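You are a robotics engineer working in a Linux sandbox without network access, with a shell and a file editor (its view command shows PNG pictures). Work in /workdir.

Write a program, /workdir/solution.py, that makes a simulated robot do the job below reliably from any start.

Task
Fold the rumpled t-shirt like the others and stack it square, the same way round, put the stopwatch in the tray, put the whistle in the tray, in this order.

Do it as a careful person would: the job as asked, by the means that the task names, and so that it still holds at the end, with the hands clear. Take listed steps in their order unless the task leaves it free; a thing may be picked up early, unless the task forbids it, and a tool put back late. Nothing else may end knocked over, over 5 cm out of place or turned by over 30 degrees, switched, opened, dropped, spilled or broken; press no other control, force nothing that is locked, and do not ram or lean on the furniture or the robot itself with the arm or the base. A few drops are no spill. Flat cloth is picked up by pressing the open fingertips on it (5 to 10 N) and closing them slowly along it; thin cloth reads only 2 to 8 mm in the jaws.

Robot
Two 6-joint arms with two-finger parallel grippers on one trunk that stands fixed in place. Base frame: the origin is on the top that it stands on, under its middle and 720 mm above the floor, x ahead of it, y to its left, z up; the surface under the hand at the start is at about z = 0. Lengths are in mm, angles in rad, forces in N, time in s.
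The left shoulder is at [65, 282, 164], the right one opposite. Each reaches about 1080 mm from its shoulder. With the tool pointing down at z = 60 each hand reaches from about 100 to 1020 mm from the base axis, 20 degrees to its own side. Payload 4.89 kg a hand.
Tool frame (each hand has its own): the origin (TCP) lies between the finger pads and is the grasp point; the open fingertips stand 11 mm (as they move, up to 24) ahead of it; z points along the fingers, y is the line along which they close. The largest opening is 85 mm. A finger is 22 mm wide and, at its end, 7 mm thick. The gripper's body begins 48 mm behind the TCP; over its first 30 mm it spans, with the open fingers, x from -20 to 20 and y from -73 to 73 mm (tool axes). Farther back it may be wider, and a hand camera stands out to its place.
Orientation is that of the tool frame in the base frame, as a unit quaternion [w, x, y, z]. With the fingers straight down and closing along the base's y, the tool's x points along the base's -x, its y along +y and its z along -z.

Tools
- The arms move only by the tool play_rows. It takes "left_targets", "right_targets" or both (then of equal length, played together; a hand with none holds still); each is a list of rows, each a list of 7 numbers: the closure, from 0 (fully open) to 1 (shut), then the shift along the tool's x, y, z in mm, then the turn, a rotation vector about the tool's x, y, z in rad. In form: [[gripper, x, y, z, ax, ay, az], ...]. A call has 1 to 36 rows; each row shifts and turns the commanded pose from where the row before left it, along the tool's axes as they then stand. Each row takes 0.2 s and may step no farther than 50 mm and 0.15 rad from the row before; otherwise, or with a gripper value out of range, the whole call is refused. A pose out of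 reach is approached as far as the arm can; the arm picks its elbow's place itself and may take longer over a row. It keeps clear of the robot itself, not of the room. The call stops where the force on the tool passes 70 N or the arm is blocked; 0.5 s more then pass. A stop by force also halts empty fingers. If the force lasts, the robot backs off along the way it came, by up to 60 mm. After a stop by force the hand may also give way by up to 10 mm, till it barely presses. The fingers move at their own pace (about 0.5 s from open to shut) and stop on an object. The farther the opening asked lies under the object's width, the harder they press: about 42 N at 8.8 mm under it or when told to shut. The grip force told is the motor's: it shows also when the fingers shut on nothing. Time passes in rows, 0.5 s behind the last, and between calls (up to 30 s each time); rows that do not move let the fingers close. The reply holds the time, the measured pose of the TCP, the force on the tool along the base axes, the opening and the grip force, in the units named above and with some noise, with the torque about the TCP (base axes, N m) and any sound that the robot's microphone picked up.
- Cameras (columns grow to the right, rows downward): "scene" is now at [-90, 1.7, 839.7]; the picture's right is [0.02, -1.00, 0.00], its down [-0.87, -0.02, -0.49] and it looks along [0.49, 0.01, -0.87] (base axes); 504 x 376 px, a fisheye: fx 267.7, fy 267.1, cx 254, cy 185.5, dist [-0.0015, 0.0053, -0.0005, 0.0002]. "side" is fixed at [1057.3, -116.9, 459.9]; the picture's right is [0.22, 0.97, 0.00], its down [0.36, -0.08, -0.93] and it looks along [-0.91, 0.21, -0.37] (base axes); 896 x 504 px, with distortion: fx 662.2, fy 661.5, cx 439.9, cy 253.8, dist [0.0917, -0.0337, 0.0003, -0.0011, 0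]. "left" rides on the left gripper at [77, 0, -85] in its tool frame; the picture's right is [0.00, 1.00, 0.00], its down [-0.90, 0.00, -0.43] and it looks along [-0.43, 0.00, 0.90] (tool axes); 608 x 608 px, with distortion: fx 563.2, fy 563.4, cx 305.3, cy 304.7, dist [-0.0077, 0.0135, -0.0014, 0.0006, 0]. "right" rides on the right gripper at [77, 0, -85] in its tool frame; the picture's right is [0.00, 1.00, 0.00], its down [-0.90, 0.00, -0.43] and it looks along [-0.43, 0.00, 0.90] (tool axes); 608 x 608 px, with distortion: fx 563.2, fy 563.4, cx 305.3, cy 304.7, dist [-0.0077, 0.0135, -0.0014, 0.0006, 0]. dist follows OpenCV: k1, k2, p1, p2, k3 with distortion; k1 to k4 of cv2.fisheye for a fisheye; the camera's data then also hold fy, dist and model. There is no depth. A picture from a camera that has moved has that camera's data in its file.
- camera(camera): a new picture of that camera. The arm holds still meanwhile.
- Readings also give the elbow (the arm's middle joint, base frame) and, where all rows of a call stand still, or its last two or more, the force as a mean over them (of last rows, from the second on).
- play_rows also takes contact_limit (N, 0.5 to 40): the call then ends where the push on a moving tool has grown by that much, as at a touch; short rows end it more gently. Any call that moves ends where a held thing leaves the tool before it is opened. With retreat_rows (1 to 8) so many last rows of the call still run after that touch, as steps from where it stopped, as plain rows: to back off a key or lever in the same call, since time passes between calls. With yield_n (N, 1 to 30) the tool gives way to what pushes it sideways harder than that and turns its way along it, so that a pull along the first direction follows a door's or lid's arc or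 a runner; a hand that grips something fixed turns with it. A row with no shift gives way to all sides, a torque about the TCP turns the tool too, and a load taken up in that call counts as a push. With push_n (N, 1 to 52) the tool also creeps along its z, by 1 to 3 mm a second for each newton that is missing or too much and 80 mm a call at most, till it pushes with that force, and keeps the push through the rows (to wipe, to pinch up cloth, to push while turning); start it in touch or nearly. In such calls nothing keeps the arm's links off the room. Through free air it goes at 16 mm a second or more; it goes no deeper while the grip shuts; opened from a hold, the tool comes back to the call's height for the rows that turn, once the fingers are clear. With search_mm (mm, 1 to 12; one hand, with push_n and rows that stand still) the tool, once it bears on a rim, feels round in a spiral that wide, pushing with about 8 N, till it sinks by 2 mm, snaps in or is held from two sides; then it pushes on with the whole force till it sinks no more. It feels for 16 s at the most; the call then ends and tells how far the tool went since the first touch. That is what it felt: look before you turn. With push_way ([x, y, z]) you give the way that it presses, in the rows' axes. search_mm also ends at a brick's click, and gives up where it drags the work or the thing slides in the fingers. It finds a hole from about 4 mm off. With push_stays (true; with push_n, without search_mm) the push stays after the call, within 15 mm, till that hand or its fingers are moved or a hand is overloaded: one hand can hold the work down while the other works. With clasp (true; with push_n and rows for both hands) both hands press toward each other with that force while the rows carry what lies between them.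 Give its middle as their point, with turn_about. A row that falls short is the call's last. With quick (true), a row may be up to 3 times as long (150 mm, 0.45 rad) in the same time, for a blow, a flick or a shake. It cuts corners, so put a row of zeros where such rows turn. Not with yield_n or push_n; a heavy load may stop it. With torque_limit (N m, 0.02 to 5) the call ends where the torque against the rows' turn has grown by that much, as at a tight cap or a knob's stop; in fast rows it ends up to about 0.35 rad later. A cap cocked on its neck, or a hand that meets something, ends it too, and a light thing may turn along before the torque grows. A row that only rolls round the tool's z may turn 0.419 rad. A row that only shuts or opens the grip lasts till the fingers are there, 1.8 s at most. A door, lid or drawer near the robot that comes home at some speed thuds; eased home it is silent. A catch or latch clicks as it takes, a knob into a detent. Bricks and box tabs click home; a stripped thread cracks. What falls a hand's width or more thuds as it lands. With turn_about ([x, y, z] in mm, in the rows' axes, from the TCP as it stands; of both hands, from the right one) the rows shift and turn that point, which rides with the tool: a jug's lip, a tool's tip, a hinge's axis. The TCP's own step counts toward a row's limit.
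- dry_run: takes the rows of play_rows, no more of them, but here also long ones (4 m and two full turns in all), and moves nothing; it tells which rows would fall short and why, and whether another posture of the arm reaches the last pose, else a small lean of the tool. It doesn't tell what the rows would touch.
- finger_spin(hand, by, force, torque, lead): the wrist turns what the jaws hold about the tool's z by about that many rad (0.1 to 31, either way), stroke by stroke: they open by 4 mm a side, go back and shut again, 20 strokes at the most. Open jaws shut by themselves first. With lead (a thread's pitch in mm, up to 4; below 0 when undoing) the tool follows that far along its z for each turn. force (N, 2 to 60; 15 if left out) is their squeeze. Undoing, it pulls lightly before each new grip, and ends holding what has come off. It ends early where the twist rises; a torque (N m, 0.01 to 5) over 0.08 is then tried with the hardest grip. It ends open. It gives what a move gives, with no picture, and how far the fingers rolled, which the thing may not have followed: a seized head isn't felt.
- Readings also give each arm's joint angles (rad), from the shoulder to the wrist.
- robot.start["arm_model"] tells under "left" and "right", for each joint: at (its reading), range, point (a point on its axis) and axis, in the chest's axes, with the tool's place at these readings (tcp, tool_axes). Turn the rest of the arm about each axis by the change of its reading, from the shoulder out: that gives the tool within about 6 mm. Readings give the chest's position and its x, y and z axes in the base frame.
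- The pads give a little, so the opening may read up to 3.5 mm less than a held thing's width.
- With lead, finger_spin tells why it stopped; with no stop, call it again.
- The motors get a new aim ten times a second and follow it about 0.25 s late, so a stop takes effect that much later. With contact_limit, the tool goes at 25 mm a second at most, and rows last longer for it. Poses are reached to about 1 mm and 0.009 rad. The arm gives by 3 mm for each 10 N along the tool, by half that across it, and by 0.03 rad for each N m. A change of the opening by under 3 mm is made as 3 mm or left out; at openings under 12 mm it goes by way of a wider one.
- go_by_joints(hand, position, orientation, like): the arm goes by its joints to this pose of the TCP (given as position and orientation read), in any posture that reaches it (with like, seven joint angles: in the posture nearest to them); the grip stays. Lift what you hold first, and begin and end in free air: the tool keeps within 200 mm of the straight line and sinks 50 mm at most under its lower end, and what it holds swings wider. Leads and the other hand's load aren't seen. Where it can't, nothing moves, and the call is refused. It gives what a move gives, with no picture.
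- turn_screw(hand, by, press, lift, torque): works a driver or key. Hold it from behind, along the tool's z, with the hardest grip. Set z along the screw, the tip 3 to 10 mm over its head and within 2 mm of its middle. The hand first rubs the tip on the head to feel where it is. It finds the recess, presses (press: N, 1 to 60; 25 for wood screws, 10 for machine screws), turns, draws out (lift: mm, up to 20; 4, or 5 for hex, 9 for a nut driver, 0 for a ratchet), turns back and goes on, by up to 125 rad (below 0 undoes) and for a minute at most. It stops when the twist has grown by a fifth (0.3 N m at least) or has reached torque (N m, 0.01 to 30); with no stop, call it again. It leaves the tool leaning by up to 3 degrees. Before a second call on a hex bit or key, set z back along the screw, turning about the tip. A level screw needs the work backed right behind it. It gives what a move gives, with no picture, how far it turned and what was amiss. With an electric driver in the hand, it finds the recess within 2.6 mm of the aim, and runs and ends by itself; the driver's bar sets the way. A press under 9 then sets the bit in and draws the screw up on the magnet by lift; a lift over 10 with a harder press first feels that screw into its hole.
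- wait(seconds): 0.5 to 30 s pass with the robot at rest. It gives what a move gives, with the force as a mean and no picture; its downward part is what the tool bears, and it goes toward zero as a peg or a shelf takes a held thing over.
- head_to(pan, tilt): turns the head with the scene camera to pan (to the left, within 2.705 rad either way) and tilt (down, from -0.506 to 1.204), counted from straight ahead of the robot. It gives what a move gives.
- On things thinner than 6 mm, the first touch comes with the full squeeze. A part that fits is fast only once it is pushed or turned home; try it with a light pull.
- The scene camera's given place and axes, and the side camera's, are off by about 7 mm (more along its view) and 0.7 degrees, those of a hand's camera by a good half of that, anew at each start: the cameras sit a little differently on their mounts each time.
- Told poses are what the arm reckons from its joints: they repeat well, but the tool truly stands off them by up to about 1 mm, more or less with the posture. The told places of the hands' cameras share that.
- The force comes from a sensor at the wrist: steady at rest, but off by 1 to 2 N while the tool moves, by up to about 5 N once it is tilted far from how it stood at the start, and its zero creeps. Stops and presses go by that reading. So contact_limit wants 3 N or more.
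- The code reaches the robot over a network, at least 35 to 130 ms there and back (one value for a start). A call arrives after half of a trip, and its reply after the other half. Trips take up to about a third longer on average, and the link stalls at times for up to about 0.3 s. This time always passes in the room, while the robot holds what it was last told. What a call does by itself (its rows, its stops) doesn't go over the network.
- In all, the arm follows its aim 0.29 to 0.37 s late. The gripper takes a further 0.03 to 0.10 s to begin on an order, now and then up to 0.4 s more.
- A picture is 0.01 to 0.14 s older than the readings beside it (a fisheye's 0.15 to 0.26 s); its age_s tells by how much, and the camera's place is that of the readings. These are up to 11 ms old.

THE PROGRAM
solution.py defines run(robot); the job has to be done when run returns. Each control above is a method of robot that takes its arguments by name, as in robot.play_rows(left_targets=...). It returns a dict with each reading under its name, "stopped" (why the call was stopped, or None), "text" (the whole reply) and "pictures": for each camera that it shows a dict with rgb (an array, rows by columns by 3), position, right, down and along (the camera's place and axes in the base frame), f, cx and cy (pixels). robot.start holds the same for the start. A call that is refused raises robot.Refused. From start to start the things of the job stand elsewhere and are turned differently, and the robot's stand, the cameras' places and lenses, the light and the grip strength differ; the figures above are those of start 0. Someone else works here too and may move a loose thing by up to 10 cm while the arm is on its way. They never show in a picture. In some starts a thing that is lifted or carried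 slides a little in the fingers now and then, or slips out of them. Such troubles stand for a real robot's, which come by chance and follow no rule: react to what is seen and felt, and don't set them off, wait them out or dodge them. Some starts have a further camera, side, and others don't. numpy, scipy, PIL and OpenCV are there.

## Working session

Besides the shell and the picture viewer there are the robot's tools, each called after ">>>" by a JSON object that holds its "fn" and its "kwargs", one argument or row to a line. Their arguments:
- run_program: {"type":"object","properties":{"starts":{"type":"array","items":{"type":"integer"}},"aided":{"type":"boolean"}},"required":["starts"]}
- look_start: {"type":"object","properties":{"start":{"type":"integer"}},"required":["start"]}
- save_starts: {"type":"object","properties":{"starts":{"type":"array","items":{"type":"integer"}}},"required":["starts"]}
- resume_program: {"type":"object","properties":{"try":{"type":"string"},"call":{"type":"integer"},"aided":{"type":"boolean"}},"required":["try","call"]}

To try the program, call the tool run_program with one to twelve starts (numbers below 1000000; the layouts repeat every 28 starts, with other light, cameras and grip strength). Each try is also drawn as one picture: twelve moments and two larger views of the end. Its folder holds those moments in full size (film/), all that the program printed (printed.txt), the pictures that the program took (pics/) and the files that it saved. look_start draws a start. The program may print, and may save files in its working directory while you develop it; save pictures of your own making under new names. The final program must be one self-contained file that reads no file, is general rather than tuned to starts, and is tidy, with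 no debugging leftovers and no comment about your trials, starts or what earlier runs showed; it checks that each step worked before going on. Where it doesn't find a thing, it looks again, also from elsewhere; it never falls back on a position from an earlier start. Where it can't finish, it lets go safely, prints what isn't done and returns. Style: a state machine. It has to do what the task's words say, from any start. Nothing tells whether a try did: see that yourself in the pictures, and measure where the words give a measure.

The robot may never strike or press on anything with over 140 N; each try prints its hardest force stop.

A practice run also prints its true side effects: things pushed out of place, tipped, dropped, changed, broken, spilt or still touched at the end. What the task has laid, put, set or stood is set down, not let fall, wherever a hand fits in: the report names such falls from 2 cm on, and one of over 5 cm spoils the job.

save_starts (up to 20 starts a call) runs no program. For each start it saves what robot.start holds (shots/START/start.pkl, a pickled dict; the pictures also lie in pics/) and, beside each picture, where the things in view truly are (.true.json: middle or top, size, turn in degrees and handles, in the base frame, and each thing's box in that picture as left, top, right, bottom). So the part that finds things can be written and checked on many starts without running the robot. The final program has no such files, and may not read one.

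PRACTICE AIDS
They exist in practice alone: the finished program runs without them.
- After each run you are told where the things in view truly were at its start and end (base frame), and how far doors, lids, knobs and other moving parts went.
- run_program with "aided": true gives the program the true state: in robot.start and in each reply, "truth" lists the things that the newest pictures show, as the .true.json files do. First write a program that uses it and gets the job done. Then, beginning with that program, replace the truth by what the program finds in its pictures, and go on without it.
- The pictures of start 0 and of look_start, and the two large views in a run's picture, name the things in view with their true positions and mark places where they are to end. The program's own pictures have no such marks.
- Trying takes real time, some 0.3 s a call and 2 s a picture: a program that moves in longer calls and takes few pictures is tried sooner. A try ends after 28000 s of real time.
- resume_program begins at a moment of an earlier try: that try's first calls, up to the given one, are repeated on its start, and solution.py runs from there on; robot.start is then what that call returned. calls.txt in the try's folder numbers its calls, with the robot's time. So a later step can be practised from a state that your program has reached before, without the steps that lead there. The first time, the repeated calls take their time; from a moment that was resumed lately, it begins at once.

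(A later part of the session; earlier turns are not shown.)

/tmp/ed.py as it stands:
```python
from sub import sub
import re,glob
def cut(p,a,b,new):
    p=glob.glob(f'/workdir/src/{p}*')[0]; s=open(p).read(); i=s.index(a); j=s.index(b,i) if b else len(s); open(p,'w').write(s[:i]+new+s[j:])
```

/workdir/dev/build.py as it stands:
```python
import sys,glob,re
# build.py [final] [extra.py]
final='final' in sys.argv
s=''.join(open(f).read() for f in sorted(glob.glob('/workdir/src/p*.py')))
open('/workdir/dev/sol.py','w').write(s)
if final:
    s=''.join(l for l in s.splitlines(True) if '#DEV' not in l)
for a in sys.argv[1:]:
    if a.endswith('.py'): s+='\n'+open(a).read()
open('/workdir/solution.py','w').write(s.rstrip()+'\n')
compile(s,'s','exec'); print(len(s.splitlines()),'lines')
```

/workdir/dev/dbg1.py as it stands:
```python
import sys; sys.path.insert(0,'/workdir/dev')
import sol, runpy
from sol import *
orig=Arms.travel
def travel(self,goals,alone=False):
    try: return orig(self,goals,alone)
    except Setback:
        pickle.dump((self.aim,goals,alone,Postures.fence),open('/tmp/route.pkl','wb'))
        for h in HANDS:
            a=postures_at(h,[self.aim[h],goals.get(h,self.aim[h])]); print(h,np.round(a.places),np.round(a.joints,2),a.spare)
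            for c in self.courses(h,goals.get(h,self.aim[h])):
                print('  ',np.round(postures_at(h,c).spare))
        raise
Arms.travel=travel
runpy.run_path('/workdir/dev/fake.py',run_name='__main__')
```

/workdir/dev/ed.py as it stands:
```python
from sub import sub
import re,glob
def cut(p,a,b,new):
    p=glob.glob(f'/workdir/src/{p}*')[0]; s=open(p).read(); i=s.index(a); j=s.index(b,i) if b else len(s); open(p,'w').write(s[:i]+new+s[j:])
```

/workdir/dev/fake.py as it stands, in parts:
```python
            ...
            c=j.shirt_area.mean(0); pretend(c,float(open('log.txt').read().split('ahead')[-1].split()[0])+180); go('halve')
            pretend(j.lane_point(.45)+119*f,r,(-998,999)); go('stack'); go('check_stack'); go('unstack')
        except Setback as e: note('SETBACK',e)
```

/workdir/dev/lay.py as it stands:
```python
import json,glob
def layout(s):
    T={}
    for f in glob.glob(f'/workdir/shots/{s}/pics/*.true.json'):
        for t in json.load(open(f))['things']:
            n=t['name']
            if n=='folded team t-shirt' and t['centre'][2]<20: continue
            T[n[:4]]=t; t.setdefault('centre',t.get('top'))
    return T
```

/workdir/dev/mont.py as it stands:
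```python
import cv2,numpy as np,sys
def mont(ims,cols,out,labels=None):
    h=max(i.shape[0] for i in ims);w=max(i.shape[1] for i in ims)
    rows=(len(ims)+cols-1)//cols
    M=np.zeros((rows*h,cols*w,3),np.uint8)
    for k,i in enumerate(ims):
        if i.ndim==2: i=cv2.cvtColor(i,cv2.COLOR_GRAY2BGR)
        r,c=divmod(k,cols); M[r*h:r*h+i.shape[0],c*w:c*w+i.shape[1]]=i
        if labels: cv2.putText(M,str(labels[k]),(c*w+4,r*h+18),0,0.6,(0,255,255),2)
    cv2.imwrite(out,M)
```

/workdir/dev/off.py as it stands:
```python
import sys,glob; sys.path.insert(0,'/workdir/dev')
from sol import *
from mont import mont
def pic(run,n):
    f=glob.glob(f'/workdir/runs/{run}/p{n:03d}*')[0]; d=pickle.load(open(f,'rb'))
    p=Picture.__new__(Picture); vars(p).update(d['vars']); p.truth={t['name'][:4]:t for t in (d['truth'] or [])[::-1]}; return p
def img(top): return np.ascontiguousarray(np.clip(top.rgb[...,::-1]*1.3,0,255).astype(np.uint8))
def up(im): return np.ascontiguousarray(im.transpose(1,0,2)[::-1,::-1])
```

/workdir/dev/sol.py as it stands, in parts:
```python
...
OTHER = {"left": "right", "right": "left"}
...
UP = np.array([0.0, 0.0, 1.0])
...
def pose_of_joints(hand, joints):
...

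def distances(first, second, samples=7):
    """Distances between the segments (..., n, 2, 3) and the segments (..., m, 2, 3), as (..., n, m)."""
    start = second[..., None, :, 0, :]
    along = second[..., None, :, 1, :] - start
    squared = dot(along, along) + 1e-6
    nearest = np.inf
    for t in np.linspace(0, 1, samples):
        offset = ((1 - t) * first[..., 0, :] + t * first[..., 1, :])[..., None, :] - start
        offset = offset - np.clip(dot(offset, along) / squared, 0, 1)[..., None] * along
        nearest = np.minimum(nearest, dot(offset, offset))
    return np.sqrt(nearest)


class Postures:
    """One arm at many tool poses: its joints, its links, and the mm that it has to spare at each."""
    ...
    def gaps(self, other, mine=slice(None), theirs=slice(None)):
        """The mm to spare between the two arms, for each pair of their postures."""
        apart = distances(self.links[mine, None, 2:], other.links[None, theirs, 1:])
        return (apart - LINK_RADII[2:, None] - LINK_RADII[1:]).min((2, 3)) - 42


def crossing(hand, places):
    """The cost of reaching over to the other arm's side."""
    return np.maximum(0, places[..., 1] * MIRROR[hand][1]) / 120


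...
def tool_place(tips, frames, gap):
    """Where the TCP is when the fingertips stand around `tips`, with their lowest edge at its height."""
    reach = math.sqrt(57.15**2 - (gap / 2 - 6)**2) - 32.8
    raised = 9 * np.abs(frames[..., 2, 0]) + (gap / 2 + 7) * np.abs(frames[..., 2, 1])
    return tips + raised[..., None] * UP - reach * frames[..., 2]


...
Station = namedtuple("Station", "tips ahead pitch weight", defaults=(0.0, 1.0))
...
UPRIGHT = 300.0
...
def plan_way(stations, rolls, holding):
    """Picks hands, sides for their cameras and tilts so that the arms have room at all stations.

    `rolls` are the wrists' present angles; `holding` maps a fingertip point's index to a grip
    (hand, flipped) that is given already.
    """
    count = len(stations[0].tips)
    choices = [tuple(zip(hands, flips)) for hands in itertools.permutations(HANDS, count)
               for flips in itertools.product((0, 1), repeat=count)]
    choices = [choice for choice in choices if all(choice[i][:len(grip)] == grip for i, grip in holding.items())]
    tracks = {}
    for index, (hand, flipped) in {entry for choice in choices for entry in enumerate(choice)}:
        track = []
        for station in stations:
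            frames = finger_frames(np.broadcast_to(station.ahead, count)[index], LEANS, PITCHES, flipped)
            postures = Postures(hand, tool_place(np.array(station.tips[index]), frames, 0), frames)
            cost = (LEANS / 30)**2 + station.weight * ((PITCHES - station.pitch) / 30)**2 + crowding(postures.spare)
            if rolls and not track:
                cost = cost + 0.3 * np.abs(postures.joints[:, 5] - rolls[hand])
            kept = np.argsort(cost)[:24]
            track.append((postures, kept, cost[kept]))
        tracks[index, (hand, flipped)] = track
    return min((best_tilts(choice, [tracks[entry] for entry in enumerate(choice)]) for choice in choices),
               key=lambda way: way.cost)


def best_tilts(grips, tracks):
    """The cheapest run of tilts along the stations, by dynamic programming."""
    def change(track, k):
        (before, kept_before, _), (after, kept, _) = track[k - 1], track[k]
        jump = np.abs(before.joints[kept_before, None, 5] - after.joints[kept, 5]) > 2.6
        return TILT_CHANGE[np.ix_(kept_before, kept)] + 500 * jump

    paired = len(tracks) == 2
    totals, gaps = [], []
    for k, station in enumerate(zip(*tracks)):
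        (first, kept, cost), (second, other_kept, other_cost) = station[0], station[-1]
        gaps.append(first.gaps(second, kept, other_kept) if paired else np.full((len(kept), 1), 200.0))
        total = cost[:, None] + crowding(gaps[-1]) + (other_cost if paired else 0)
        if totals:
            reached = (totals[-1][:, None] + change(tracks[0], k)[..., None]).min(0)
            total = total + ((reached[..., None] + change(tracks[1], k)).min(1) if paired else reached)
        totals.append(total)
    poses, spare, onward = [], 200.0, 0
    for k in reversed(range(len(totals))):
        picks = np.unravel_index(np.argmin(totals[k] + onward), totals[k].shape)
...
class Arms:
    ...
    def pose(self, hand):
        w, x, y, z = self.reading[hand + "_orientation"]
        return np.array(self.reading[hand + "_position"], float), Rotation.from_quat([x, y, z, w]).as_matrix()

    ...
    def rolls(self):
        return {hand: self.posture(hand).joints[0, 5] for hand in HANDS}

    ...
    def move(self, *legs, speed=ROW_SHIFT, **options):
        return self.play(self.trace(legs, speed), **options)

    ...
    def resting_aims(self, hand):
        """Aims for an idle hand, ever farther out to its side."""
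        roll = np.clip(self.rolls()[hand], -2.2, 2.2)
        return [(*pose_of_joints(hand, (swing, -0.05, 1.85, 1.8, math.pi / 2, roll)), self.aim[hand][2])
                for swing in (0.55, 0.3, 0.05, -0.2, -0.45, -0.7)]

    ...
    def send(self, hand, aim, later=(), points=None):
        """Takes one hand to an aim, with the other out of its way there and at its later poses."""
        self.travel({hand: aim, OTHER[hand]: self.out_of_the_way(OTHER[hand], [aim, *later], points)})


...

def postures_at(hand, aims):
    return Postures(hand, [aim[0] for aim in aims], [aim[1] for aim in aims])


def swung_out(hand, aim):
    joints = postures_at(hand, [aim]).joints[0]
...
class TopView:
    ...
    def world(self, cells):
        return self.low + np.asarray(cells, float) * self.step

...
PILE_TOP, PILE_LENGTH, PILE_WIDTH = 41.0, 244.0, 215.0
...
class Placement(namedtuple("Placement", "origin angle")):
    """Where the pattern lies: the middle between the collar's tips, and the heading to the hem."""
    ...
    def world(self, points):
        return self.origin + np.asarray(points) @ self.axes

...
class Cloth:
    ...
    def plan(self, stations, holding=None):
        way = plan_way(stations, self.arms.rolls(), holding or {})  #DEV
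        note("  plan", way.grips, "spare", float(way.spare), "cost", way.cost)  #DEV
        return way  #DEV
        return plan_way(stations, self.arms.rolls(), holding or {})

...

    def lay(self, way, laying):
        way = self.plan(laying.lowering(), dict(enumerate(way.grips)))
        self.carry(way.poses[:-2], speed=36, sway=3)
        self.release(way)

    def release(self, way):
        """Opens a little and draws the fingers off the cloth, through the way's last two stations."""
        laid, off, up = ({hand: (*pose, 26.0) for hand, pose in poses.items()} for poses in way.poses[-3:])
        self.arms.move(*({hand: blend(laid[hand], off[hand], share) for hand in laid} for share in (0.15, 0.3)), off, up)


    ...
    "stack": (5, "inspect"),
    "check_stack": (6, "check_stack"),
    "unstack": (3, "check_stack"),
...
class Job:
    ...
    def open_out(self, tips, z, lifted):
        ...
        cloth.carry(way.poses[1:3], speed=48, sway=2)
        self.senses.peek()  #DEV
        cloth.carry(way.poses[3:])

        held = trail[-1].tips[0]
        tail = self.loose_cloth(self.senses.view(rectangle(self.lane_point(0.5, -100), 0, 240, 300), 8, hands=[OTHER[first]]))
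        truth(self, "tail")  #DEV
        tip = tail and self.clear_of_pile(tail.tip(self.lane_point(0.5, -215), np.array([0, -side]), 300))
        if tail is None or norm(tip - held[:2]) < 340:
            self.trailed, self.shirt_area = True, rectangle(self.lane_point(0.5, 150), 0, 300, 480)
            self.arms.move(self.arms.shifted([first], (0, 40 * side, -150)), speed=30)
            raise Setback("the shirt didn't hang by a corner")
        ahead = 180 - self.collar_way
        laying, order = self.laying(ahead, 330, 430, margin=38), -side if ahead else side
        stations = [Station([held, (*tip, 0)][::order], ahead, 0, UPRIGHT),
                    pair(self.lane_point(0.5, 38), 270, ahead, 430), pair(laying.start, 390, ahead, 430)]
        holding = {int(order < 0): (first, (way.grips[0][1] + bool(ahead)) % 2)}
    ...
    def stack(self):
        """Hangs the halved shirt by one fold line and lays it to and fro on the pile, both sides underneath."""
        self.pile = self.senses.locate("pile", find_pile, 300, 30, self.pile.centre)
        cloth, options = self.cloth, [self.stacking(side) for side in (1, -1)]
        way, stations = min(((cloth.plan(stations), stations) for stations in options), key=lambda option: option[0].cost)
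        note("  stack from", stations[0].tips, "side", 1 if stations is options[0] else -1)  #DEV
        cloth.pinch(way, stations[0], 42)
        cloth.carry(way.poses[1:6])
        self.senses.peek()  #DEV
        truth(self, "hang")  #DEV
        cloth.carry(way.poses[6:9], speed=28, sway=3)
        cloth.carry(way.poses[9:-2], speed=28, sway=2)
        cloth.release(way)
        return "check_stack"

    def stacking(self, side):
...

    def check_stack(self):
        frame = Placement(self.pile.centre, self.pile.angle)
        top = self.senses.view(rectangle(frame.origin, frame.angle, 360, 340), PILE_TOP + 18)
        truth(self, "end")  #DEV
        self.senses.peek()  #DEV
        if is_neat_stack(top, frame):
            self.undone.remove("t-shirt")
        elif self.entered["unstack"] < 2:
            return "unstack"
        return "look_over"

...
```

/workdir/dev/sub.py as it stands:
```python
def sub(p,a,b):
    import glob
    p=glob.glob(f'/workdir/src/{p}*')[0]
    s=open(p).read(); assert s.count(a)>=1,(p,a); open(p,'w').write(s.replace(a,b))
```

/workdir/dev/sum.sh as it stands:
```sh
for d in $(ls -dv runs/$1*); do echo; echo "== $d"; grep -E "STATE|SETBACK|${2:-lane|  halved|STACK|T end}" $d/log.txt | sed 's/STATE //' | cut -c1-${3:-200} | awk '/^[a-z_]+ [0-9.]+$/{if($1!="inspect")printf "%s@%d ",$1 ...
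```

View /workdir/v/a.png

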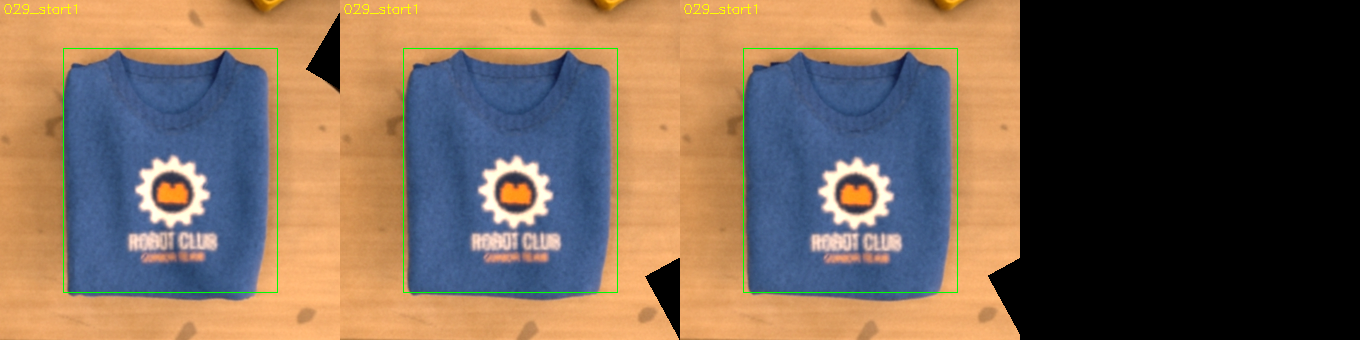

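```bash
cd /workdir && PYTHONPATH=dev:$PYTHONPATH python3 - <<'E'
from ed import *
sub('p6','''    "check_stack": (6, "check_stack"),''','''    "pat_down": (5, "check_stack"),
    "check_stack": (8, "check_stack"),''')
sub('p6','''        cloth.release(way)
        return "check_stack"
''','''        cloth.release(way)
        return "pat_down"
''')
sub('p6','''    def check_stack(self):
''','''    def pat_down(self):
        """Flattens the two corners where the folds cross."""
        frame = Placement(self.pile.centre, self.pile.angle)
        for corner in frame.world([(90, -80), (90, 80)]):
            self.cloth.pat(Station([(*corner, PILE_TOP + 6)], frame.angle, 0, UPRIGHT))
        return "check_stack"

    def check_stack(self):
''')
sub('p5','''    def lay(self, way, laying):
        way = self.plan''','''    def pat(self, station, gap=24.0):
        """Presses lightly on the cloth, if a hand has room there."""
        way = self.plan([station])
        (hand, (_, frame)), = way.poses[0].items()
        place = tool_place(np.array(station.tips[0]), frame, gap)
        if way.spare > 0:
            self.arms.send(hand, (place + 65 * UP, frame, gap), [(place, frame)])
            self.arms.move({hand: (place, frame)}, contact_limit=6.0)
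            self.arms.move({hand: (place + 80 * UP, frame)})

    def lay(self, way, laying):
        way = self.plan''')
# a single hand leaves room for the other arm, swung out
sub('p1','''        gaps.append(first.gaps(second, kept, other_kept) if paired else np.full((len(kept), 1), 200.0))''','''        gaps.append(first.gaps(second, kept, other_kept) if paired else first.gaps(aside, kept).max(1, keepdims=True))''')
sub('p1','''    paired = len(tracks) == 2
''','''    paired, idle = len(tracks) == 2, OTHER[grips[0][0]]
    aside = postures_at(idle, [resting_pose(idle, swing, 0) for swing in (0.05, -0.7)])
''')
sub('p1','''def distances(first''','''def resting_pose(hand, swing, roll):
    return pose_of_joints(hand, (swing, -0.05, 1.85, 1.8, math.pi / 2, roll))


def distances(first''')
sub('p2','''        return [(*pose_of_joints(hand, (swing, -0.05, 1.85, 1.8, math.pi / 2, roll)), self.aim[hand][2])
                for swing in (0.55, 0.3, 0.05, -0.2, -0.45, -0.7)]''','''        return [(*resting_pose(hand, swing, roll), self.aim[hand][2]) for swing in (0.55, 0.3, 0.05, -0.2, -0.45, -0.7)]''')
sub('p2','''def postures_at(hand, aims):
    return Postures(hand, [aim[0] for aim in aims], [aim[1] for aim in aims])


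''','')
sub('p1','''def crossing(''','''def postures_at(hand, poses):
    return Postures(hand, [pose[0] for pose in poses], [pose[1] for pose in poses])


def crossing(''')
sub('p1','''            if rolls and not track:
                cost = cost + 0.3 * np.abs(postures.joints[:, 5] - rolls[hand])
''','''            if not track:
                cost += 0.3 * np.abs(postures.joints[:, 5] - rolls[hand]) + (count == 1) * crossing(hand, postures.places)
''')
E
sed -i "s/go('stack'); go('check_stack')/go('stack'); go('pat_down'); go('check_stack')/" dev/fake.py
python3 dev/build.py && sed -i 's/norm(tip - held\[:2\]) < 340/False/' dev/sol.py; time python3 dev/dbg1.py 16 2 7 0; cut -c1-220 /tmp/f/log.txt | grep -E "=====|STATE|routes|plan|TIGHT|SETBACK|found" | awk '/^STATE/{printf "\n%s ",$0; next}{printf "%s ;",$0}' | grep -E "hang_out|pat_down|check|unstack"
```

```text
1634 lines
STATE hang_out 8.1   plan (('left', 1),) spare 13.06 cost 5.86 ;  plan (('right', 0), ('left', 0)) spare 16.3 cost 3.12 ;  plan (('right', 0), ('left', 0)) spare 17.35 cost 2.26 ;
STATE pat_down 127.0   plan (('right', 1),) spare 34.75 cost 0.4 ;  plan (('right', 0),) spare 18.8 cost 2.8 ;
STATE check_stack 139.6   routes [-12.0, -14.0, -68.0, -52.0, 21.0] 19 ;
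STATE unstack 144.1   plan (('left', 1),) spare 13.06 cost 5.41 ;  plan (('right', 0), ('left', 0)) spare 16.3 cost 2.78 ;  plan (('right', 0), ('left', 0)) spare 17.35 cost 2.26 ;===== 2 ;
STATE hang_out 8.4   plan (('left', 1),) spare 14.72 cost 6.9 ;   TIGHT [19.22, 112.8, -1.06] ;  plan (('right', 1), ('left', 0)) spare 9.4 cost 6.95 ;  plan (('right', 1), ('left', 0)) spare 15.9 cost 4.78 ;
STATE pat_down 127.8   plan (('right', 1),) spare 20.92 cost 0.54 ;  plan (('right', 1),) spare 13.53 cost 2.51 ;
STATE check_stack 137.4   routes [-15.0, 20.0] 19 ;
STATE unstack 141.9   plan (('left', 1),) spare 29.15 cost 4.03 ;SETBACK the shirt didn't hang by a corner ;===== 7 ;
STATE hang_out 6.2   plan (('right', 1),) spare 22.67 cost 5.52 ;  plan (('left', 1), ('right', 1)) spare 84.03 cost 0.25 ;  plan (('left', 1), ('right', 1)) spare 89.62 cost 0.01 ;
STATE pat_down 113.2   plan (('left', 0),) spare 131.03 cost 0.39 ;  plan (('left', 0),) spare 131.03 cost 0.08 ;
STATE check_stack 122.8 
STATE unstack 124.9   plan (('right', 1),) spare 18.23 cost 8.85 ;  plan (('left', 0), ('right', 1)) spare 84.03 cost 0.07 ;  plan (('left', 0), ('right', 1)) spare 89.62 cost 0.01 ;===== 0 ;
STATE hang_out 4.0   plan (('right', 1),) spare 23.56 cost 2.28 ;  plan (('left', 1), ('right', 1)) spare 54.08 cost 0.01 ;  plan (('left', 1), ('right', 1)) spare 72.78 cost 0.02 ;
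STATE pat_down 116.0   plan (('left', 1),) spare 131.03 cost 0.18 ;  plan (('left', 1),) spare 131.03 cost 0.08 ;
STATE check_stack 125.0 
STATE unstack 127.1   plan (('right', 1),) spare 23.56 cost 3.17 ;  plan (('left', 1), ('right', 1)) spare 54.08 cost 0.01 ;  plan (('left', 1), ('right', 1)) spare 72.78 cost 0.02 ;
real	0m55.733s
user	0m54.923s
sys	0m0.961s
```

```bash
cd /workdir && python3 dev/build.py
```

```text
1634 lines
```

>>> {"fn": "run_program", "kwargs": {
  "starts": [16,4,5,6,9,10,11,13],
  "aided": true
}}

```text
start 16: the program ran to its end; ended at 205 s after 85 calls; force stops 0; side effects: none; picture: runs/030_start16/film.png
truly, at the start (base frame, mm): rumpled team t-shirt middle [279.0, 210.0, 26.0], its own corners (two of the hem, then the upper outer ends) [[222.0, 196.0, 6.0], [255.0, 238.0, 2.0], [284.0, 176.0, 1.0], [300.0, 355.0, 7.0]], the middle of its top edge [325.0, 242.0, 2.0], 20% lying open; stopwatch middle [384.0, -50.0, 10.0], turned 116.0 degrees; match tray top [369.0, -330.0, 4.0], turned 172.0 degrees; whistle middle [419.0, -178.0, 9.0], turned -115.0 degrees; tray middle [369.0, -330.0, 15.0], turned 172.0 degrees; leaflet middle [777.0, 100.0, 133.0], turned 90.0 degrees
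truly, at the end (base frame, mm): rumpled team t-shirt middle [63.0, -199.0, 52.0], its own corners (two of the hem, then the upper outer ends) [[183.0, -166.0, 43.0], [186.0, -236.0, 43.0], [76.0, -165.0, 42.0], [84.0, -244.0, 57.0]], the middle of its top edge [180.0, -194.0, 48.0], 28% lying open; stopwatch middle [370.0, -57.0, 10.0], turned 111.0 degrees; match tray top [369.0, -330.0, 4.0], turned 172.0 degrees; whistle middle [396.0, -180.0, 9.0], turned -114.0 degrees; tray middle [369.0, -330.0, 15.0], turned 172.0 degrees; leaflet middle [777.0, 100.0, 133.0], turned 90.0 degrees; folded team t-shirt middle [80.0, -204.0, 31.0], turned -86.0 degrees; folded team t-shirt middle [91.0, -197.0, 10.0], turned -89.0 degrees
Setback in check_stack: stopped in row 5 (left hand): the arm was blocked (arm near the other arm); the commanded pose is now the measured one
Setback in check_stack: an arm fell short
Setback in check_stack: an arm fell short
Setback in check_stack: an arm fell short
Setback in check_stack: an arm fell short
Setback in check_stack: an arm fell short
Setback in check_stack: an arm fell short
Setback in check_stack: an arm fell short
Not done: the t-shirt isn't neatly on its pile
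Not done: the stopwatch isn't in the tray
Not done: the whistle isn't in the tray

start 4: the program ran to its end; ended at 238 s after 117 calls; force stops 0; side effects: none; picture: runs/030_start4/film.png
truly, at the start (base frame, mm): rumpled team t-shirt middle [399.0, -212.0, 26.0], its own corners (two of the hem, then the upper outer ends) [[441.0, -169.0, 6.0], [435.0, -222.0, 2.0], [377.0, -185.0, 1.0], [458.0, -345.0, 7.0]], the middle of its top edge [378.0, -263.0, 2.0], 20% lying open; stopwatch middle [76.0, -72.0, 10.0], turned -165.0 degrees; match tray top [197.0, 176.0, 4.0], turned -1.0 degrees; whistle middle [231.0, 317.0, 9.0], turned 79.0 degrees; folded team t-shirt middle [475.0, 177.0, 31.0], turned 106.0 degrees; folded team t-shirt middle [465.0, 164.0, 10.0], turned 104.0 degrees; tray middle [197.0, 176.0, 15.0], turned -1.0 degrees
truly, at the end (base frame, mm): rumpled team t-shirt middle [480.0, 184.0, 52.0], its own corners (two of the hem, then the upper outer ends) [[381.0, 121.0, 43.0], [354.0, 193.0, 43.0], [474.0, 149.0, 50.0], [431.0, 219.0, 42.0]], the middle of its top edge [368.0, 141.0, 48.0], 29% lying open; stopwatch middle [169.0, 178.0, 14.0], turned -91.0 degrees; match tray top [197.0, 176.0, 4.0], turned -1.0 degrees; whistle middle [244.0, 186.0, 13.0], turned 63.0 degrees; folded team t-shirt middle [475.0, 177.0, 31.0], turned 106.0 degrees; folded team t-shirt middle [465.0, 164.0, 10.0], turned 104.0 degrees; tray middle [197.0, 176.0, 15.0], turned -1.0 degrees

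start 5: the program ran to its end; ended at 720 s after 388 calls; force stops 0; side effects: none; picture: runs/030_start5/film.png
truly, at the start (base frame, mm): rumpled team t-shirt middle [355.0, -300.0, 26.0], its own corners (two of the hem, then the upper outer ends) [[404.0, -267.0, 6.0], [388.0, -318.0, 2.0], [338.0, -269.0, 1.0], [385.0, -443.0, 7.0]], the middle of its top edge [323.0, -346.0, 2.0], 20% lying open; stopwatch middle [248.0, 47.0, 10.0], turned 105.0 degrees; match tray top [208.0, 265.0, 4.0], turned 180.0 degrees; whistle middle [189.0, 383.0, 9.0], turned 165.0 degrees; folded team t-shirt middle [527.0, 107.0, 31.0], turned 88.0 degrees; folded team t-shirt middle [518.0, 106.0, 10.0], turned 85.0 degrees
truly, at the end (base frame, mm): rumpled team t-shirt middle [538.0, 99.0, 53.0], its own corners (two of the hem, then the upper outer ends) [[435.0, 71.0, 51.0], [436.0, 121.0, 43.0], [524.0, 63.0, 42.0], [510.0, 135.0, 52.0]], the middle of its top edge [414.0, 112.0, 45.0], 29% lying open; stopwatch middle [235.0, 271.0, 14.0], turned 90.0 degrees; match tray top [208.0, 265.0, 4.0], turned 180.0 degrees; whistle middle [173.0, 283.0, 13.0], turned 178.0 degrees; folded team t-shirt middle [527.0, 107.0, 31.0], turned 88.0 degrees; folded team t-shirt middle [518.0, 106.0, 10.0], turned 85.0 degrees; tray middle [208.0, 265.0, 15.0], turned 180.0 degrees
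Setback in hang_out: the shirt didn't hang by a corner
Setback in look_over: the tray wasn't found
Setback in look_over: the tray wasn't found
Setback in look_over: the tray wasn't found
Setback in look_over: the tray wasn't found
Setback in set_down: the tray is no longer where it was
Setback in look_over: the tray wasn't found
Setback in look_over: the tray wasn't found
Setback in look_over: the tray wasn't found
Setback in look_over: the tray wasn't found

start 6: the program ran to its end; ended at 217 s after 111 calls; force stops 0; side effects: none; picture: runs/030_start6/film.png
truly, at the start (base frame, mm): rumpled team t-shirt middle [350.0, -267.0, 26.0], its own corners (two of the hem, then the upper outer ends) [[396.0, -229.0, 6.0], [384.0, -281.0, 2.0], [331.0, -238.0, 1.0], [393.0, -406.0, 7.0]], the middle of its top edge [323.0, -315.0, 2.0], 21% lying open; stopwatch middle [161.0, 57.0, 10.0], turned -1.0 degrees; match tray top [204.0, 227.0, 4.0], turned 25.0 degrees; whistle middle [344.0, 396.0, 9.0], turned 75.0 degrees; folded team t-shirt middle [480.0, 126.0, 31.0], turned 112.0 degrees; folded team t-shirt middle [472.0, 115.0, 10.0], turned 109.0 degrees
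truly, at the end (base frame, mm): rumpled team t-shirt middle [477.0, 132.0, 53.0], its own corners (two of the hem, then the upper outer ends) [[386.0, 79.0, 44.0], [346.0, 147.0, 42.0], [463.0, 95.0, 54.0], [446.0, 158.0, 42.0]], the middle of its top edge [366.0, 80.0, 51.0], 29% lying open; stopwatch middle [224.0, 239.0, 14.0], turned -66.0 degrees; match tray top [202.0, 225.0, 4.0], turned 24.0 degrees; whistle middle [165.0, 207.0, 13.0], turned 85.0 degrees; folded team t-shirt middle [480.0, 126.0, 31.0], turned 112.0 degrees; folded team t-shirt middle [472.0, 115.0, 10.0], turned 109.0 degrees; tray middle [202.0, 225.0, 15.0], turned 24.0 degrees

start 9: the program ran to its end; ended at 270 s after 128 calls; force stops 0; side effects: none; picture: runs/030_start9/film.png
truly, at the start (base frame, mm): rumpled team t-shirt middle [301.0, -282.0, 26.0], its own corners (two of the hem, then the upper outer ends) [[353.0, -252.0, 6.0], [333.0, -302.0, 2.0], [288.0, -250.0, 1.0], [321.0, -426.0, 7.0]], the middle of its top edge [266.0, -325.0, 2.0], 21% lying open; stopwatch middle [194.0, 0.0, 10.0], turned 68.0 degrees; match tray top [202.0, 258.0, 4.0], turned -33.0 degrees; whistle middle [346.0, 315.0, 9.0], turned -71.0 degrees; folded team t-shirt middle [495.0, 110.0, 31.0], turned 77.0 degrees; folded team t-shirt middle [485.0, 112.0, 10.0], turned 74.0 degrees; tray middle [202.0, 258.0, 15.0], turned -33.0 degrees
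truly, at the end (base frame, mm): rumpled team t-shirt middle [518.0, 99.0, 51.0], its own corners (two of the hem, then the upper outer ends) [[378.0, 89.0, 43.0], [400.0, 143.0, 43.0], [503.0, 66.0, 42.0], [513.0, 146.0, 51.0]], the middle of its top edge [406.0, 124.0, 54.0], 30% lying open; stopwatch middle [222.0, 242.0, 14.0], turned 57.0 degrees; match tray top [202.0, 258.0, 4.0], turned -33.0 degrees; whistle middle [159.0, 267.0, 13.0], turned -104.0 degrees; folded team t-shirt middle [495.0, 110.0, 31.0], turned 76.0 degrees; folded team t-shirt middle [485.0, 112.0, 10.0], turned 74.0 degrees; tray middle [202.0, 258.0, 15.0], turned -33.0 degrees
Setback in pick_up: the stopwatch is no longer where it was

start 10: the program ran to its end; ended at 240 s after 117 calls; force stops 0; side effects: none; picture: runs/030_start10/film.png
truly, at the start (base frame, mm): rumpled team t-shirt middle [419.0, -228.0, 26.0], its own corners (two of the hem, then the upper outer ends) [[478.0, -227.0, 6.0], [436.0, -261.0, 2.0], [422.0, -193.0, 1.0], [366.0, -364.0, 7.0]], the middle of its top edge [367.0, -249.0, 2.0], 21% lying open; stopwatch middle [257.0, 65.0, 10.0], turned 87.0 degrees; match tray top [202.0, 201.0, 4.0], turned -110.0 degrees; whistle middle [220.0, 346.0, 9.0], turned 116.0 degrees; folded team t-shirt middle [512.0, 127.0, 31.0], turned 100.0 degrees; folded team t-shirt middle [500.0, 115.0, 10.0], turned 97.0 degrees
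truly, at the end (base frame, mm): rumpled team t-shirt middle [511.0, 140.0, 52.0], its own corners (two of the hem, then the upper outer ends) [[403.0, 82.0, 43.0], [396.0, 150.0, 47.0], [503.0, 116.0, 51.0], [478.0, 172.0, 42.0]], the middle of its top edge [392.0, 120.0, 48.0], 29% lying open; stopwatch middle [208.0, 231.0, 14.0], turned 160.0 degrees; match tray top [202.0, 201.0, 4.0], turned -110.0 degrees; whistle middle [191.0, 165.0, 13.0], turned 156.0 degrees; folded team t-shirt middle [512.0, 127.0, 31.0], turned 100.0 degrees; folded team t-shirt middle [500.0, 115.0, 10.0], turned 97.0 degrees; tray middle [202.0, 201.0, 15.0], turned -110.0 degrees

start 11: the program ran to its end; ended at 231 s after 113 calls; force stops 0; side effects: none; picture: runs/030_start11/film.png
truly, at the start (base frame, mm): rumpled team t-shirt middle [362.0, -281.0, 26.0], its own corners (two of the hem, then the upper outer ends) [[410.0, -246.0, 6.0], [395.0, -298.0, 2.0], [344.0, -251.0, 1.0], [396.0, -423.0, 7.0]], the middle of its top edge [331.0, -328.0, 2.0], 20% lying open; stopwatch middle [165.0, -34.0, 10.0], turned 137.0 degrees; match tray top [245.0, 335.0, 4.0], turned 80.0 degrees; whistle middle [430.0, 388.0, 9.0], turned -72.0 degrees; folded team t-shirt middle [489.0, 144.0, 31.0], turned 90.0 degrees; folded team t-shirt middle [480.0, 140.0, 10.0], turned 87.0 degrees; tray middle [245.0, 335.0, 15.0], turned 80.0 degrees
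truly, at the end (base frame, mm): rumpled team t-shirt middle [497.0, 144.0, 53.0], its own corners (two of the hem, then the upper outer ends) [[370.0, 92.0, 44.0], [393.0, 149.0, 43.0], [465.0, 107.0, 42.0], [484.0, 162.0, 53.0]], the middle of its top edge [378.0, 144.0, 55.0], 27% lying open; stopwatch middle [236.0, 298.0, 14.0], turned 170.0 degrees; match tray top [245.0, 335.0, 4.0], turned 80.0 degrees; whistle middle [255.0, 366.0, 13.0], turned -82.0 degrees; folded team t-shirt middle [489.0, 144.0, 31.0], turned 90.0 degrees; folded team t-shirt middle [480.0, 140.0, 10.0], turned 87.0 degrees; tray middle [245.0, 335.0, 15.0], turned 80.0 degrees

start 13: the program ran to its end; ended at 216 s after 115 calls; force stops 0; side effects: none; picture: runs/030_start13/film.png
truly, at the start (base frame, mm): rumpled team t-shirt middle [430.0, -219.0, 26.0], its own corners (two of the hem, then the upper outer ends) [[479.0, -185.0, 6.0], [463.0, -237.0, 2.0], [413.0, -189.0, 1.0], [462.0, -362.0, 7.0]], the middle of its top edge [399.0, -265.0, 2.0], 21% lying open; stopwatch middle [128.0, -9.0, 10.0], turned -58.0 degrees; match tray top [246.0, 240.0, 4.0], turned 88.0 degrees; whistle middle [383.0, 364.0, 9.0], turned -33.0 degrees; folded team t-shirt middle [498.0, 119.0, 31.0], turned 112.0 degrees; folded team t-shirt middle [489.0, 108.0, 10.0], turned 109.0 degrees; tray middle [246.0, 240.0, 15.0], turned 88.0 degrees
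truly, at the end (base frame, mm): rumpled team t-shirt middle [503.0, 122.0, 52.0], its own corners (two of the hem, then the upper outer ends) [[413.0, 43.0, 43.0], [376.0, 123.0, 43.0], [489.0, 88.0, 52.0], [470.0, 152.0, 42.0]], the middle of its top edge [393.0, 70.0, 47.0], 29% lying open; stopwatch middle [246.0, 210.0, 14.0], turned -3.0 degrees; match tray top [246.0, 240.0, 4.0], turned 88.0 degrees; whistle middle [255.0, 276.0, 13.0], turned -54.0 degrees; folded team t-shirt middle [498.0, 119.0, 31.0], turned 112.0 degrees; folded team t-shirt middle [489.0, 108.0, 10.0], turned 109.0 degrees; tray middle [246.0, 240.0, 15.0], turned 88.0 degrees
```

```bash
cd /workdir; sh dev/sum.sh 030 'lane|  halved|STACK|  spread |  flat' 130 | sed 's/\[\[.*\]\]//'; python3 dev/m.py 030; python3 dev/st.py 030
```

```text
== runs/030_start4
survey@0   lane -247.57 edge 681.0 {}
  flat 0.38 0.0 [20.0, 150.0] share 0.21 creases 0.16
hang_out@6   flat 1.0 0.08 [150.0, 78.0] share 0.69 creases 0.01
spread@69   spread top  from 220.07 ahead 180
  flat 1.0 1.0 [150.0, 150.0] share 0.96 creases 0.01
halve@100   halved [22.0, 5.0, 19.0, 6.0, 21.0] [255.0, 256.0, 256.0, 257.0, 256.0] turn 1.3 0.1 creases 0.02
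stack@122 pat_down@159 check_stack@175   STACK [-125.83, -109.44] [126.2, 113.29] logo [17.27, -3.92] -0.44 fill 0.91 creases 0.0
look_over@178 pick_up@188 set_down@198 look_over@206 pick_up@217 set_down@226 look_over@233 
== runs/030_start5
survey@0   lane -299.26 edge 660.0 {}
  flat 0.37 0.0 [20.0, 150.0] share 0.21 creases 0.18
hang_out@9 SETBACK the shirt didn't hang by a corner
  flat 0.74 0.0 [150.0, 20.0] share 0.31 creases 0.19
hang_out@53   flat 1.0 0.08 [150.0, 77.0] share 0.71 creases 0.01
spread@101   spread top  from 218.69 ahead 180
  flat 1.0 1.0 [150.0, 150.0] share 0.97 creases 0.01
halve@141   halved [20.0, -0.0, 14.0, 4.0, 30.0] [259.0, 261.0, 261.0, 261.0, 259.0] turn 3.9 3.24 creases 0.02
stack@164 pat_down@198 check_stack@213   STACK [-131.24, -112.13] [121.99, 98.46] logo [7.37, -0.73] -1.28 fill 0.91 creases 0.0
look_over@215 SETBACK the tray wasn't found
look_over@259 SETBACK the tray wasn't found
look_over@304 SETBACK the tray wasn't found
look_over@346 SETBACK the tray wasn't found
look_over@392 pick_up@427 set_down@439 SETBACK the tray is no longer where it was
look_over@451 SETBACK the tray wasn't found
look_over@504 pick_up@509 set_down@524 look_over@531 SETBACK the tray wasn't found
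look_over@569 SETBACK the tray wasn't found
look_over@611 SETBACK the tray wasn't found
look_over@654 pick_up@692 set_down@705 look_over@712 
== runs/030_start6
survey@0   lane -304.3 edge 687.0 {}
  flat 0.38 0.0 [20.0, 150.0] share 0.21 creases 0.17
hang_out@6   flat 1.0 0.09 [150.0, 82.0] share 0.69 creases 0.01
spread@51   spread top  from 221.09 ahead 180
  flat 1.0 1.0 [150.0, 150.0] share 1.02 creases 0.01
halve@80   halved [28.0, 4.0, 18.0, 6.0, 19.0] [257.0, 259.0, 259.0, 259.0, 258.0] turn 0.26 -0.18 creases 0.02
stack@107 pat_down@142 check_stack@156   STACK [-134.89, -100.56] [119.74, 114.84] logo [8.73, -2.21] -0.04 fill 0.92 creases 0.0
look_over@159 pick_up@165 set_down@177 look_over@185 pick_up@194 set_down@205 look_over@213 
== runs/030_start9
survey@0   lane -305.0 edge 702.0 {}
  flat 0.37 0.0 [20.0, 150.0] share 0.21 creases 0.17
hang_out@8   flat 1.0 0.09 [150.0, 80.0] share 0.7 creases 0.01
spread@72   spread top  from 220.14 ahead 180
  flat 1.0 1.0 [150.0, 150.0] share 1.03 creases 0.01
halve@105   halved [7.0, 3.0, 2.0, -1.0, -2.0] [252.0, 254.0, 255.0, 254.0, 253.0] turn 1.3 -0.15 creases 0.02
stack@129 pat_down@163 check_stack@178   STACK [-123.47, -114.38] [126.68, 98.12] logo [30.82, -10.69] -0.5 fill 0.95 creases 0.01
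look_over@180 pick_up@188 SETBACK the stopwatch is no longer where it was
look_over@194 pick_up@204 set_down@216 look_over@224 pick_up@236 set_down@254 look_over@262 
== runs/030_start10
survey@0   lane -296.76 edge 696.0 {}
  flat 0.38 0.0 [20.0, 150.0] share 0.2 creases 0.19
hang_out@7   flat 1.0 0.09 [150.0, 87.0] share 0.69 creases 0.01
spread@63   spread top  from 220.43 ahead 180
  flat 1.0 1.0 [150.0, 150.0] share 1.02 creases 0.01
halve@96   halved [22.0, 5.0, 19.0, 6.0, 20.0] [255.0, 258.0, 258.0, 257.0, 255.0] turn -0.52 -0.33 creases 0.01
stack@119 pat_down@154 check_stack@170   STACK [-133.11, -98.21] [115.99, 116.12] logo [10.45, 12.07] 0.06 fill 0.92 creases 0.0
look_over@172 pick_up@179 set_down@190 look_over@198 pick_up@212 set_down@226 look_over@234 
== runs/030_start11
survey@0   lane -258.31 edge 693.0 {}
  flat 0.38 0.0 [20.0, 150.0] share 0.2 creases 0.17
hang_out@6   flat 1.0 0.09 [150.0, 81.0] share 0.69 creases 0.01
spread@56   spread top  from 221.7 ahead 180
  flat 1.0 1.0 [150.0, 150.0] share 1.01 creases 0.01
halve@90   halved [9.0, 9.0, 9.0, 4.0, 10.0] [250.0, 250.0, 252.0, 251.0, 249.0] turn -4.68 -2.39 creases 0.02
stack@117 pat_down@151 check_stack@169   STACK [-120.0, -110.0] [128.0, 98.0] logo [23.0, 1.0] 3.69 fill 0.92 creases 0.0
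look_over@172 pick_up@179 set_down@189 look_over@198 pick_up@207 set_down@219 look_over@226 
== runs/030_start13
survey@0   lane -306.64 edge 696.0 {}
  flat 0.38 0.0 [20.0, 150.0] share 0.21 creases 0.15
hang_out@6   flat 1.0 0.12 [150.0, 89.0] share 0.7 creases 0.01
spread@58   spread top  from 218.85 ahead 180
  flat 1.0 1.0 [150.0, 150.0] share 1.02 creases 0.0
halve@92   halved [24.0, 6.0, 17.0, 5.0, 20.0] [257.0, 259.0, 258.0, 258.0, 257.0] turn 0.0 2.24 creases 0.01
stack@113 pat_down@143 check_stack@159   STACK [-127.98, -109.8] [125.43, 108.7] logo [15.7, -4.67] 0.17 fill 0.91 creases 0.0
look_over@161 pick_up@169 set_down@178 look_over@186 pick_up@195 set_down@204 look_over@212 
== runs/030_start16
survey@0   lane 30.0 edge 672.0 {}
  flat 0.22 0.0 [20.0, 150.0] share 0.2 creases 0.24
hang_out@15   flat 1.0 0.12 [150.0, 86.0] share 0.7 creases 0.01
spread@73   spread top  from 41.27 ahead 0
  flat 1.0 1.0 [150.0, 150.0] share 0.92 creases 0.02
halve@101   halved [11.0, 6.0, 8.0, 6.0, 9.0] [244.0, 245.0, 245.0, 245.0, 244.0] turn 6.48 2.36 creases 0.03
stack@127 pat_down@172 check_stack@190 SETBACK stopped in row 5 (left hand): the arm was blocked (arm near the other arm); the commanded pose is now the measured one
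check_stack@192 SETBACK an arm fell short
check_stack@193 SETBACK an arm fell short
check_stack@195 SETBACK an arm fell short
check_stack@196 SETBACK an arm fell short
check_stack@197 SETBACK an arm fell short
check_stack@198 SETBACK an arm fell short
check_stack@199 SETBACK an arm fell short
/030_start4 ['1'] corners [[-112, -103], [-111, 109], [118, -88], [122, 104]] neck [-113, -5] hem [[-106, -28], [-112, 49]] mid [7, 5] z 69.0 est [0, 3] 0.1 {}
/030_start5 ['-1'] corners [[-102, -109], [-110, 88], [120, -110], [129, 86]] neck [-113, 1] hem [[-91, -39], [-91, 11]] mid [11, -8] z 70.0 est [5, -3] 0.4 {}
/030_start6 ['1'] corners [[-124, -88], [-119, 113], [109, -90], [114, 106]] neck [-123, 0] hem [[-105, -8], [-116, 70]] mid [-1, 7] z 78.0 est [-3, 3] -0.8 {}
/030_start9 ['-1'] corners [[-107, -110], [-112, 91], [135, -104], [135, 96]] neck [-90, -8] hem [[-108, -49], [-100, 9]] mid [25, -5] z 68.0 est [5, -1] 0.2 {}
030_start10 ['1'] corners [[-120, -88], [-118, 114], [114, -86], [115, 113]] neck [-119, 14] hem [[-115, -25], [-110, 43]] mid [1, 13] z 68.0 est [-3, 9] 0.0 {}
030_start11 ['-1'] corners [[-119, -95], [-100, 106], [114, -101], [117, 94]] neck [-111, 0] hem [[-119, -52], [-96, 5]] mid [8, 0] z 74.0 est [-1, 6] 0.0 {}
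030_start13 ['1'] corners [[-112, -103], [-116, 104], [124, -96], [117, 98]] neck [-116, -6] hem [[-107, -39], [-112, 49]] mid [6, 1] z 70.0 est [0, 0] -0.4 {}
/030_start16 no stack
```

View /workdir/v/a.png

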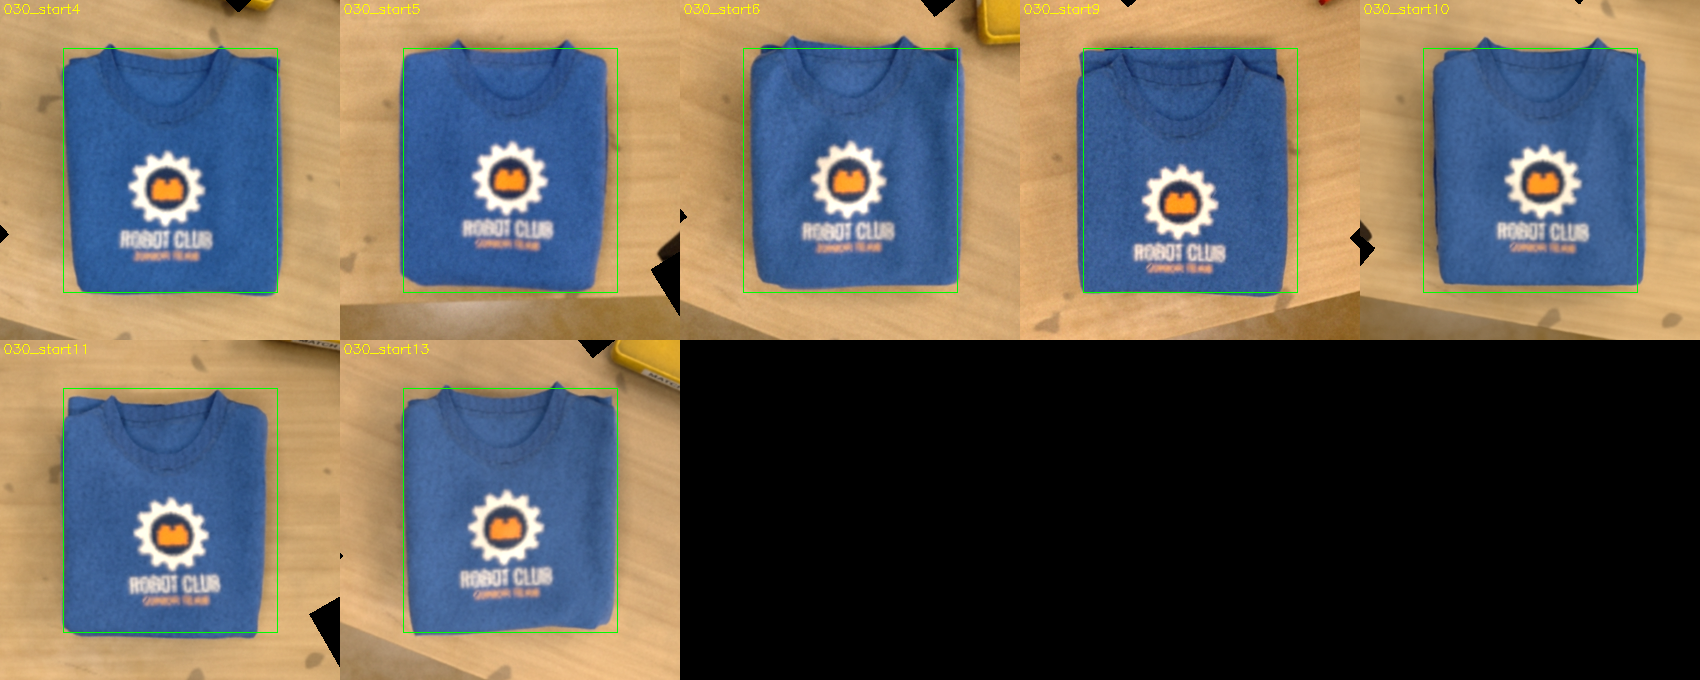

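```bash
cd /workdir && ls runs/030_start5 | grep look_over | head -12; grep -A22 "STATE pat_down" runs/030_start16/log.txt | cut -c1-330; head -24 runs/030_start16/log.txt | cut -c1-200; python3 dev/v.py 030 'p02[4-9]_look*,p03[0-3]_look*' 300 5
```

```text
p024_look_over_scene.pkl
p025_look_over_right.pkl
p026_look_over_scene.pkl
p027_look_over_right.pkl
p028_look_over_left.pkl
p029_look_over_right.pkl
p030_look_over_left.pkl
p031_look_over_right.pkl
p032_look_over_right.pkl
p033_look_over_right.pkl
p034_look_over_left.pkl
p035_look_over_left.pkl
STATE pat_down 172.3
  plan (('right', 1),) spare 38.41 cost 0.54
  rows 12 t 175.6 | l [156.0, -70.0, 144.0] [0.6, 1.3, -0.6] 26.4 | r [-18.0, -126.0, 136.0] [-0.6, 0.5, 0.0] 23.2
  rows 2 t 179.4 | r [-18.0, -126.0, 75.0] [-0.4, -0.8, 3.3] 23.2
  TROUBLE stopped in row 2 (right hand): the force on the tool changed by as much as was asked; the commanded pose now lies on the row's line, as far along as the tool got
  rows 2 t 180.6 | r [-19.0, -128.0, 150.0] [-0.3, 0.2, -0.1] 23.2
  plan (('right', 0),) spare 9.05 cost 4.02
  rows 23 t 186.1 | l [156.0, -70.0, 144.0] [0.7, 0.8, -0.7] 26.4 | r [-15.0, -272.0, 135.0] [-0.6, 0.3, 1.6] 23.2
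  rows 2 t 189.6 | r [-15.0, -272.0, 76.0] [-0.7, 0.0, 5.9] 23.2
  TROUBLE stopped in row 2 (right hand): the force on the tool changed by as much as was asked; the commanded pose now lies on the row's line, as far along as the tool got
  rows 2 t 190.8 | r [-16.0, -272.0, 150.0] [-0.7, 0.1, 1.5] 23.2
STATE check_stack 190.8
  routes [-28.0, -0.0] 23
  rows 23 t 192.5 | l [159.0, -114.0, 260.0] [0.6, 1.3, -0.6] 85.2 | r [-16.0, -272.0, 150.0] [-0.6, 0.0, 1.3] 23.2
  TROUBLE stopped in row 5 (left hand): the arm was blocked (arm near the other arm); the commanded pose is now the measured one
SETBACK stopped in row 5 (left hand): the arm was blocked (arm near the other arm); the commanded pose is now the measured one
STATE check_stack 192.5
  routes [-29.0, 1.0] 21
  rows 21 t 193.9 | l [153.0, -120.0, 309.0] [0.2, 1.2, -0.7] 85.2 | r [-16.0, -272.0, 150.0] [-0.7, 0.0, 1.0] 23.2 left hand out of reach, approached as far as the arm can: row 2 (row 2: the arm would meet the other arm; short by 33.0 mm and 0.087 rad)
  TROUBLE an arm fell short
SETBACK an arm fell short
STATE check_stack 193.9
  routes [-29.0, 1.0] 20
STATE survey 0.0
  picture 1 scene
  rows 11 t 4.7 | l [172.0, -134.0, 394.0] [0.3, 0.5, 1.2] 85.2 | r [495.0, -264.0, 362.0] [0.1, -0.2, -0.2] 85.2
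  picture 2 left
  rows 3 t 6.6 | l [68.0, -136.0, 402.0] [0.6, 0.1, 0.9] 85.2 | r [495.0, -264.0, 362.0] [0.0, 0.0, -0.1] 85.2
  picture 3 left
  rows 8 t 9.5 | l [90.0, -175.0, 335.0] [0.7, 0.6, 0.7] 85.2 | r [383.0, -65.0, 257.0] [-0.1, 0.1, 0.2] 85.2
  picture 4 left
  found pile [73.68, -206.52] 181.43 236.03 216.68
  picture 5 scene
  picture 6 scene
  lane 30.0 edge 672.0 {}
STATE inspect 9.5
  routes [-96.0, -116.0, -104.0, 23.0] 21
  rows 21 t 15.5 | l [538.0, 380.0, 257.0] [0.4, -0.4, 0.1] 85.2 | r [308.0, 199.0, 339.0] [-0.4, 0.6, -0.8] 85.2
  picture 7 right
  SHIRT area 34752 box [271.68, 216.32] 229.94 214.64 match 0.18 logo False [365.38, 386.89] 282.35 ([325.0, 242.0, 2.0], 80.0, 0.2)
  flat 0.22 0.0 [20.0, 150.0] share 0.2 creases 0.24
STATE hang_out 15.5
  plan (('left', 1),) spare 16.92 cost 9.79
  rows 29 t 22.7 | l [290.0, 334.0, 107.0] [0.1, -0.9, 0.2] 56.4 | r [460.0, -156.0, 258.0] [-0.1, -0.1, 0.3] 85.2
  rows 5 t 24.5 | l [290.0, 334.0, 24.0] [0.1, -0.3, 8.7] 57.2
  rows 10 t 32.8 | l [289.0, 332.0, 29.0] [-0.3, -0.3, 0.8] 5.6
  rows 20 t 37.5 | l [435.0, -167.0, 702.0] [1.1, 2.5, -2.2] 5.6
10
```

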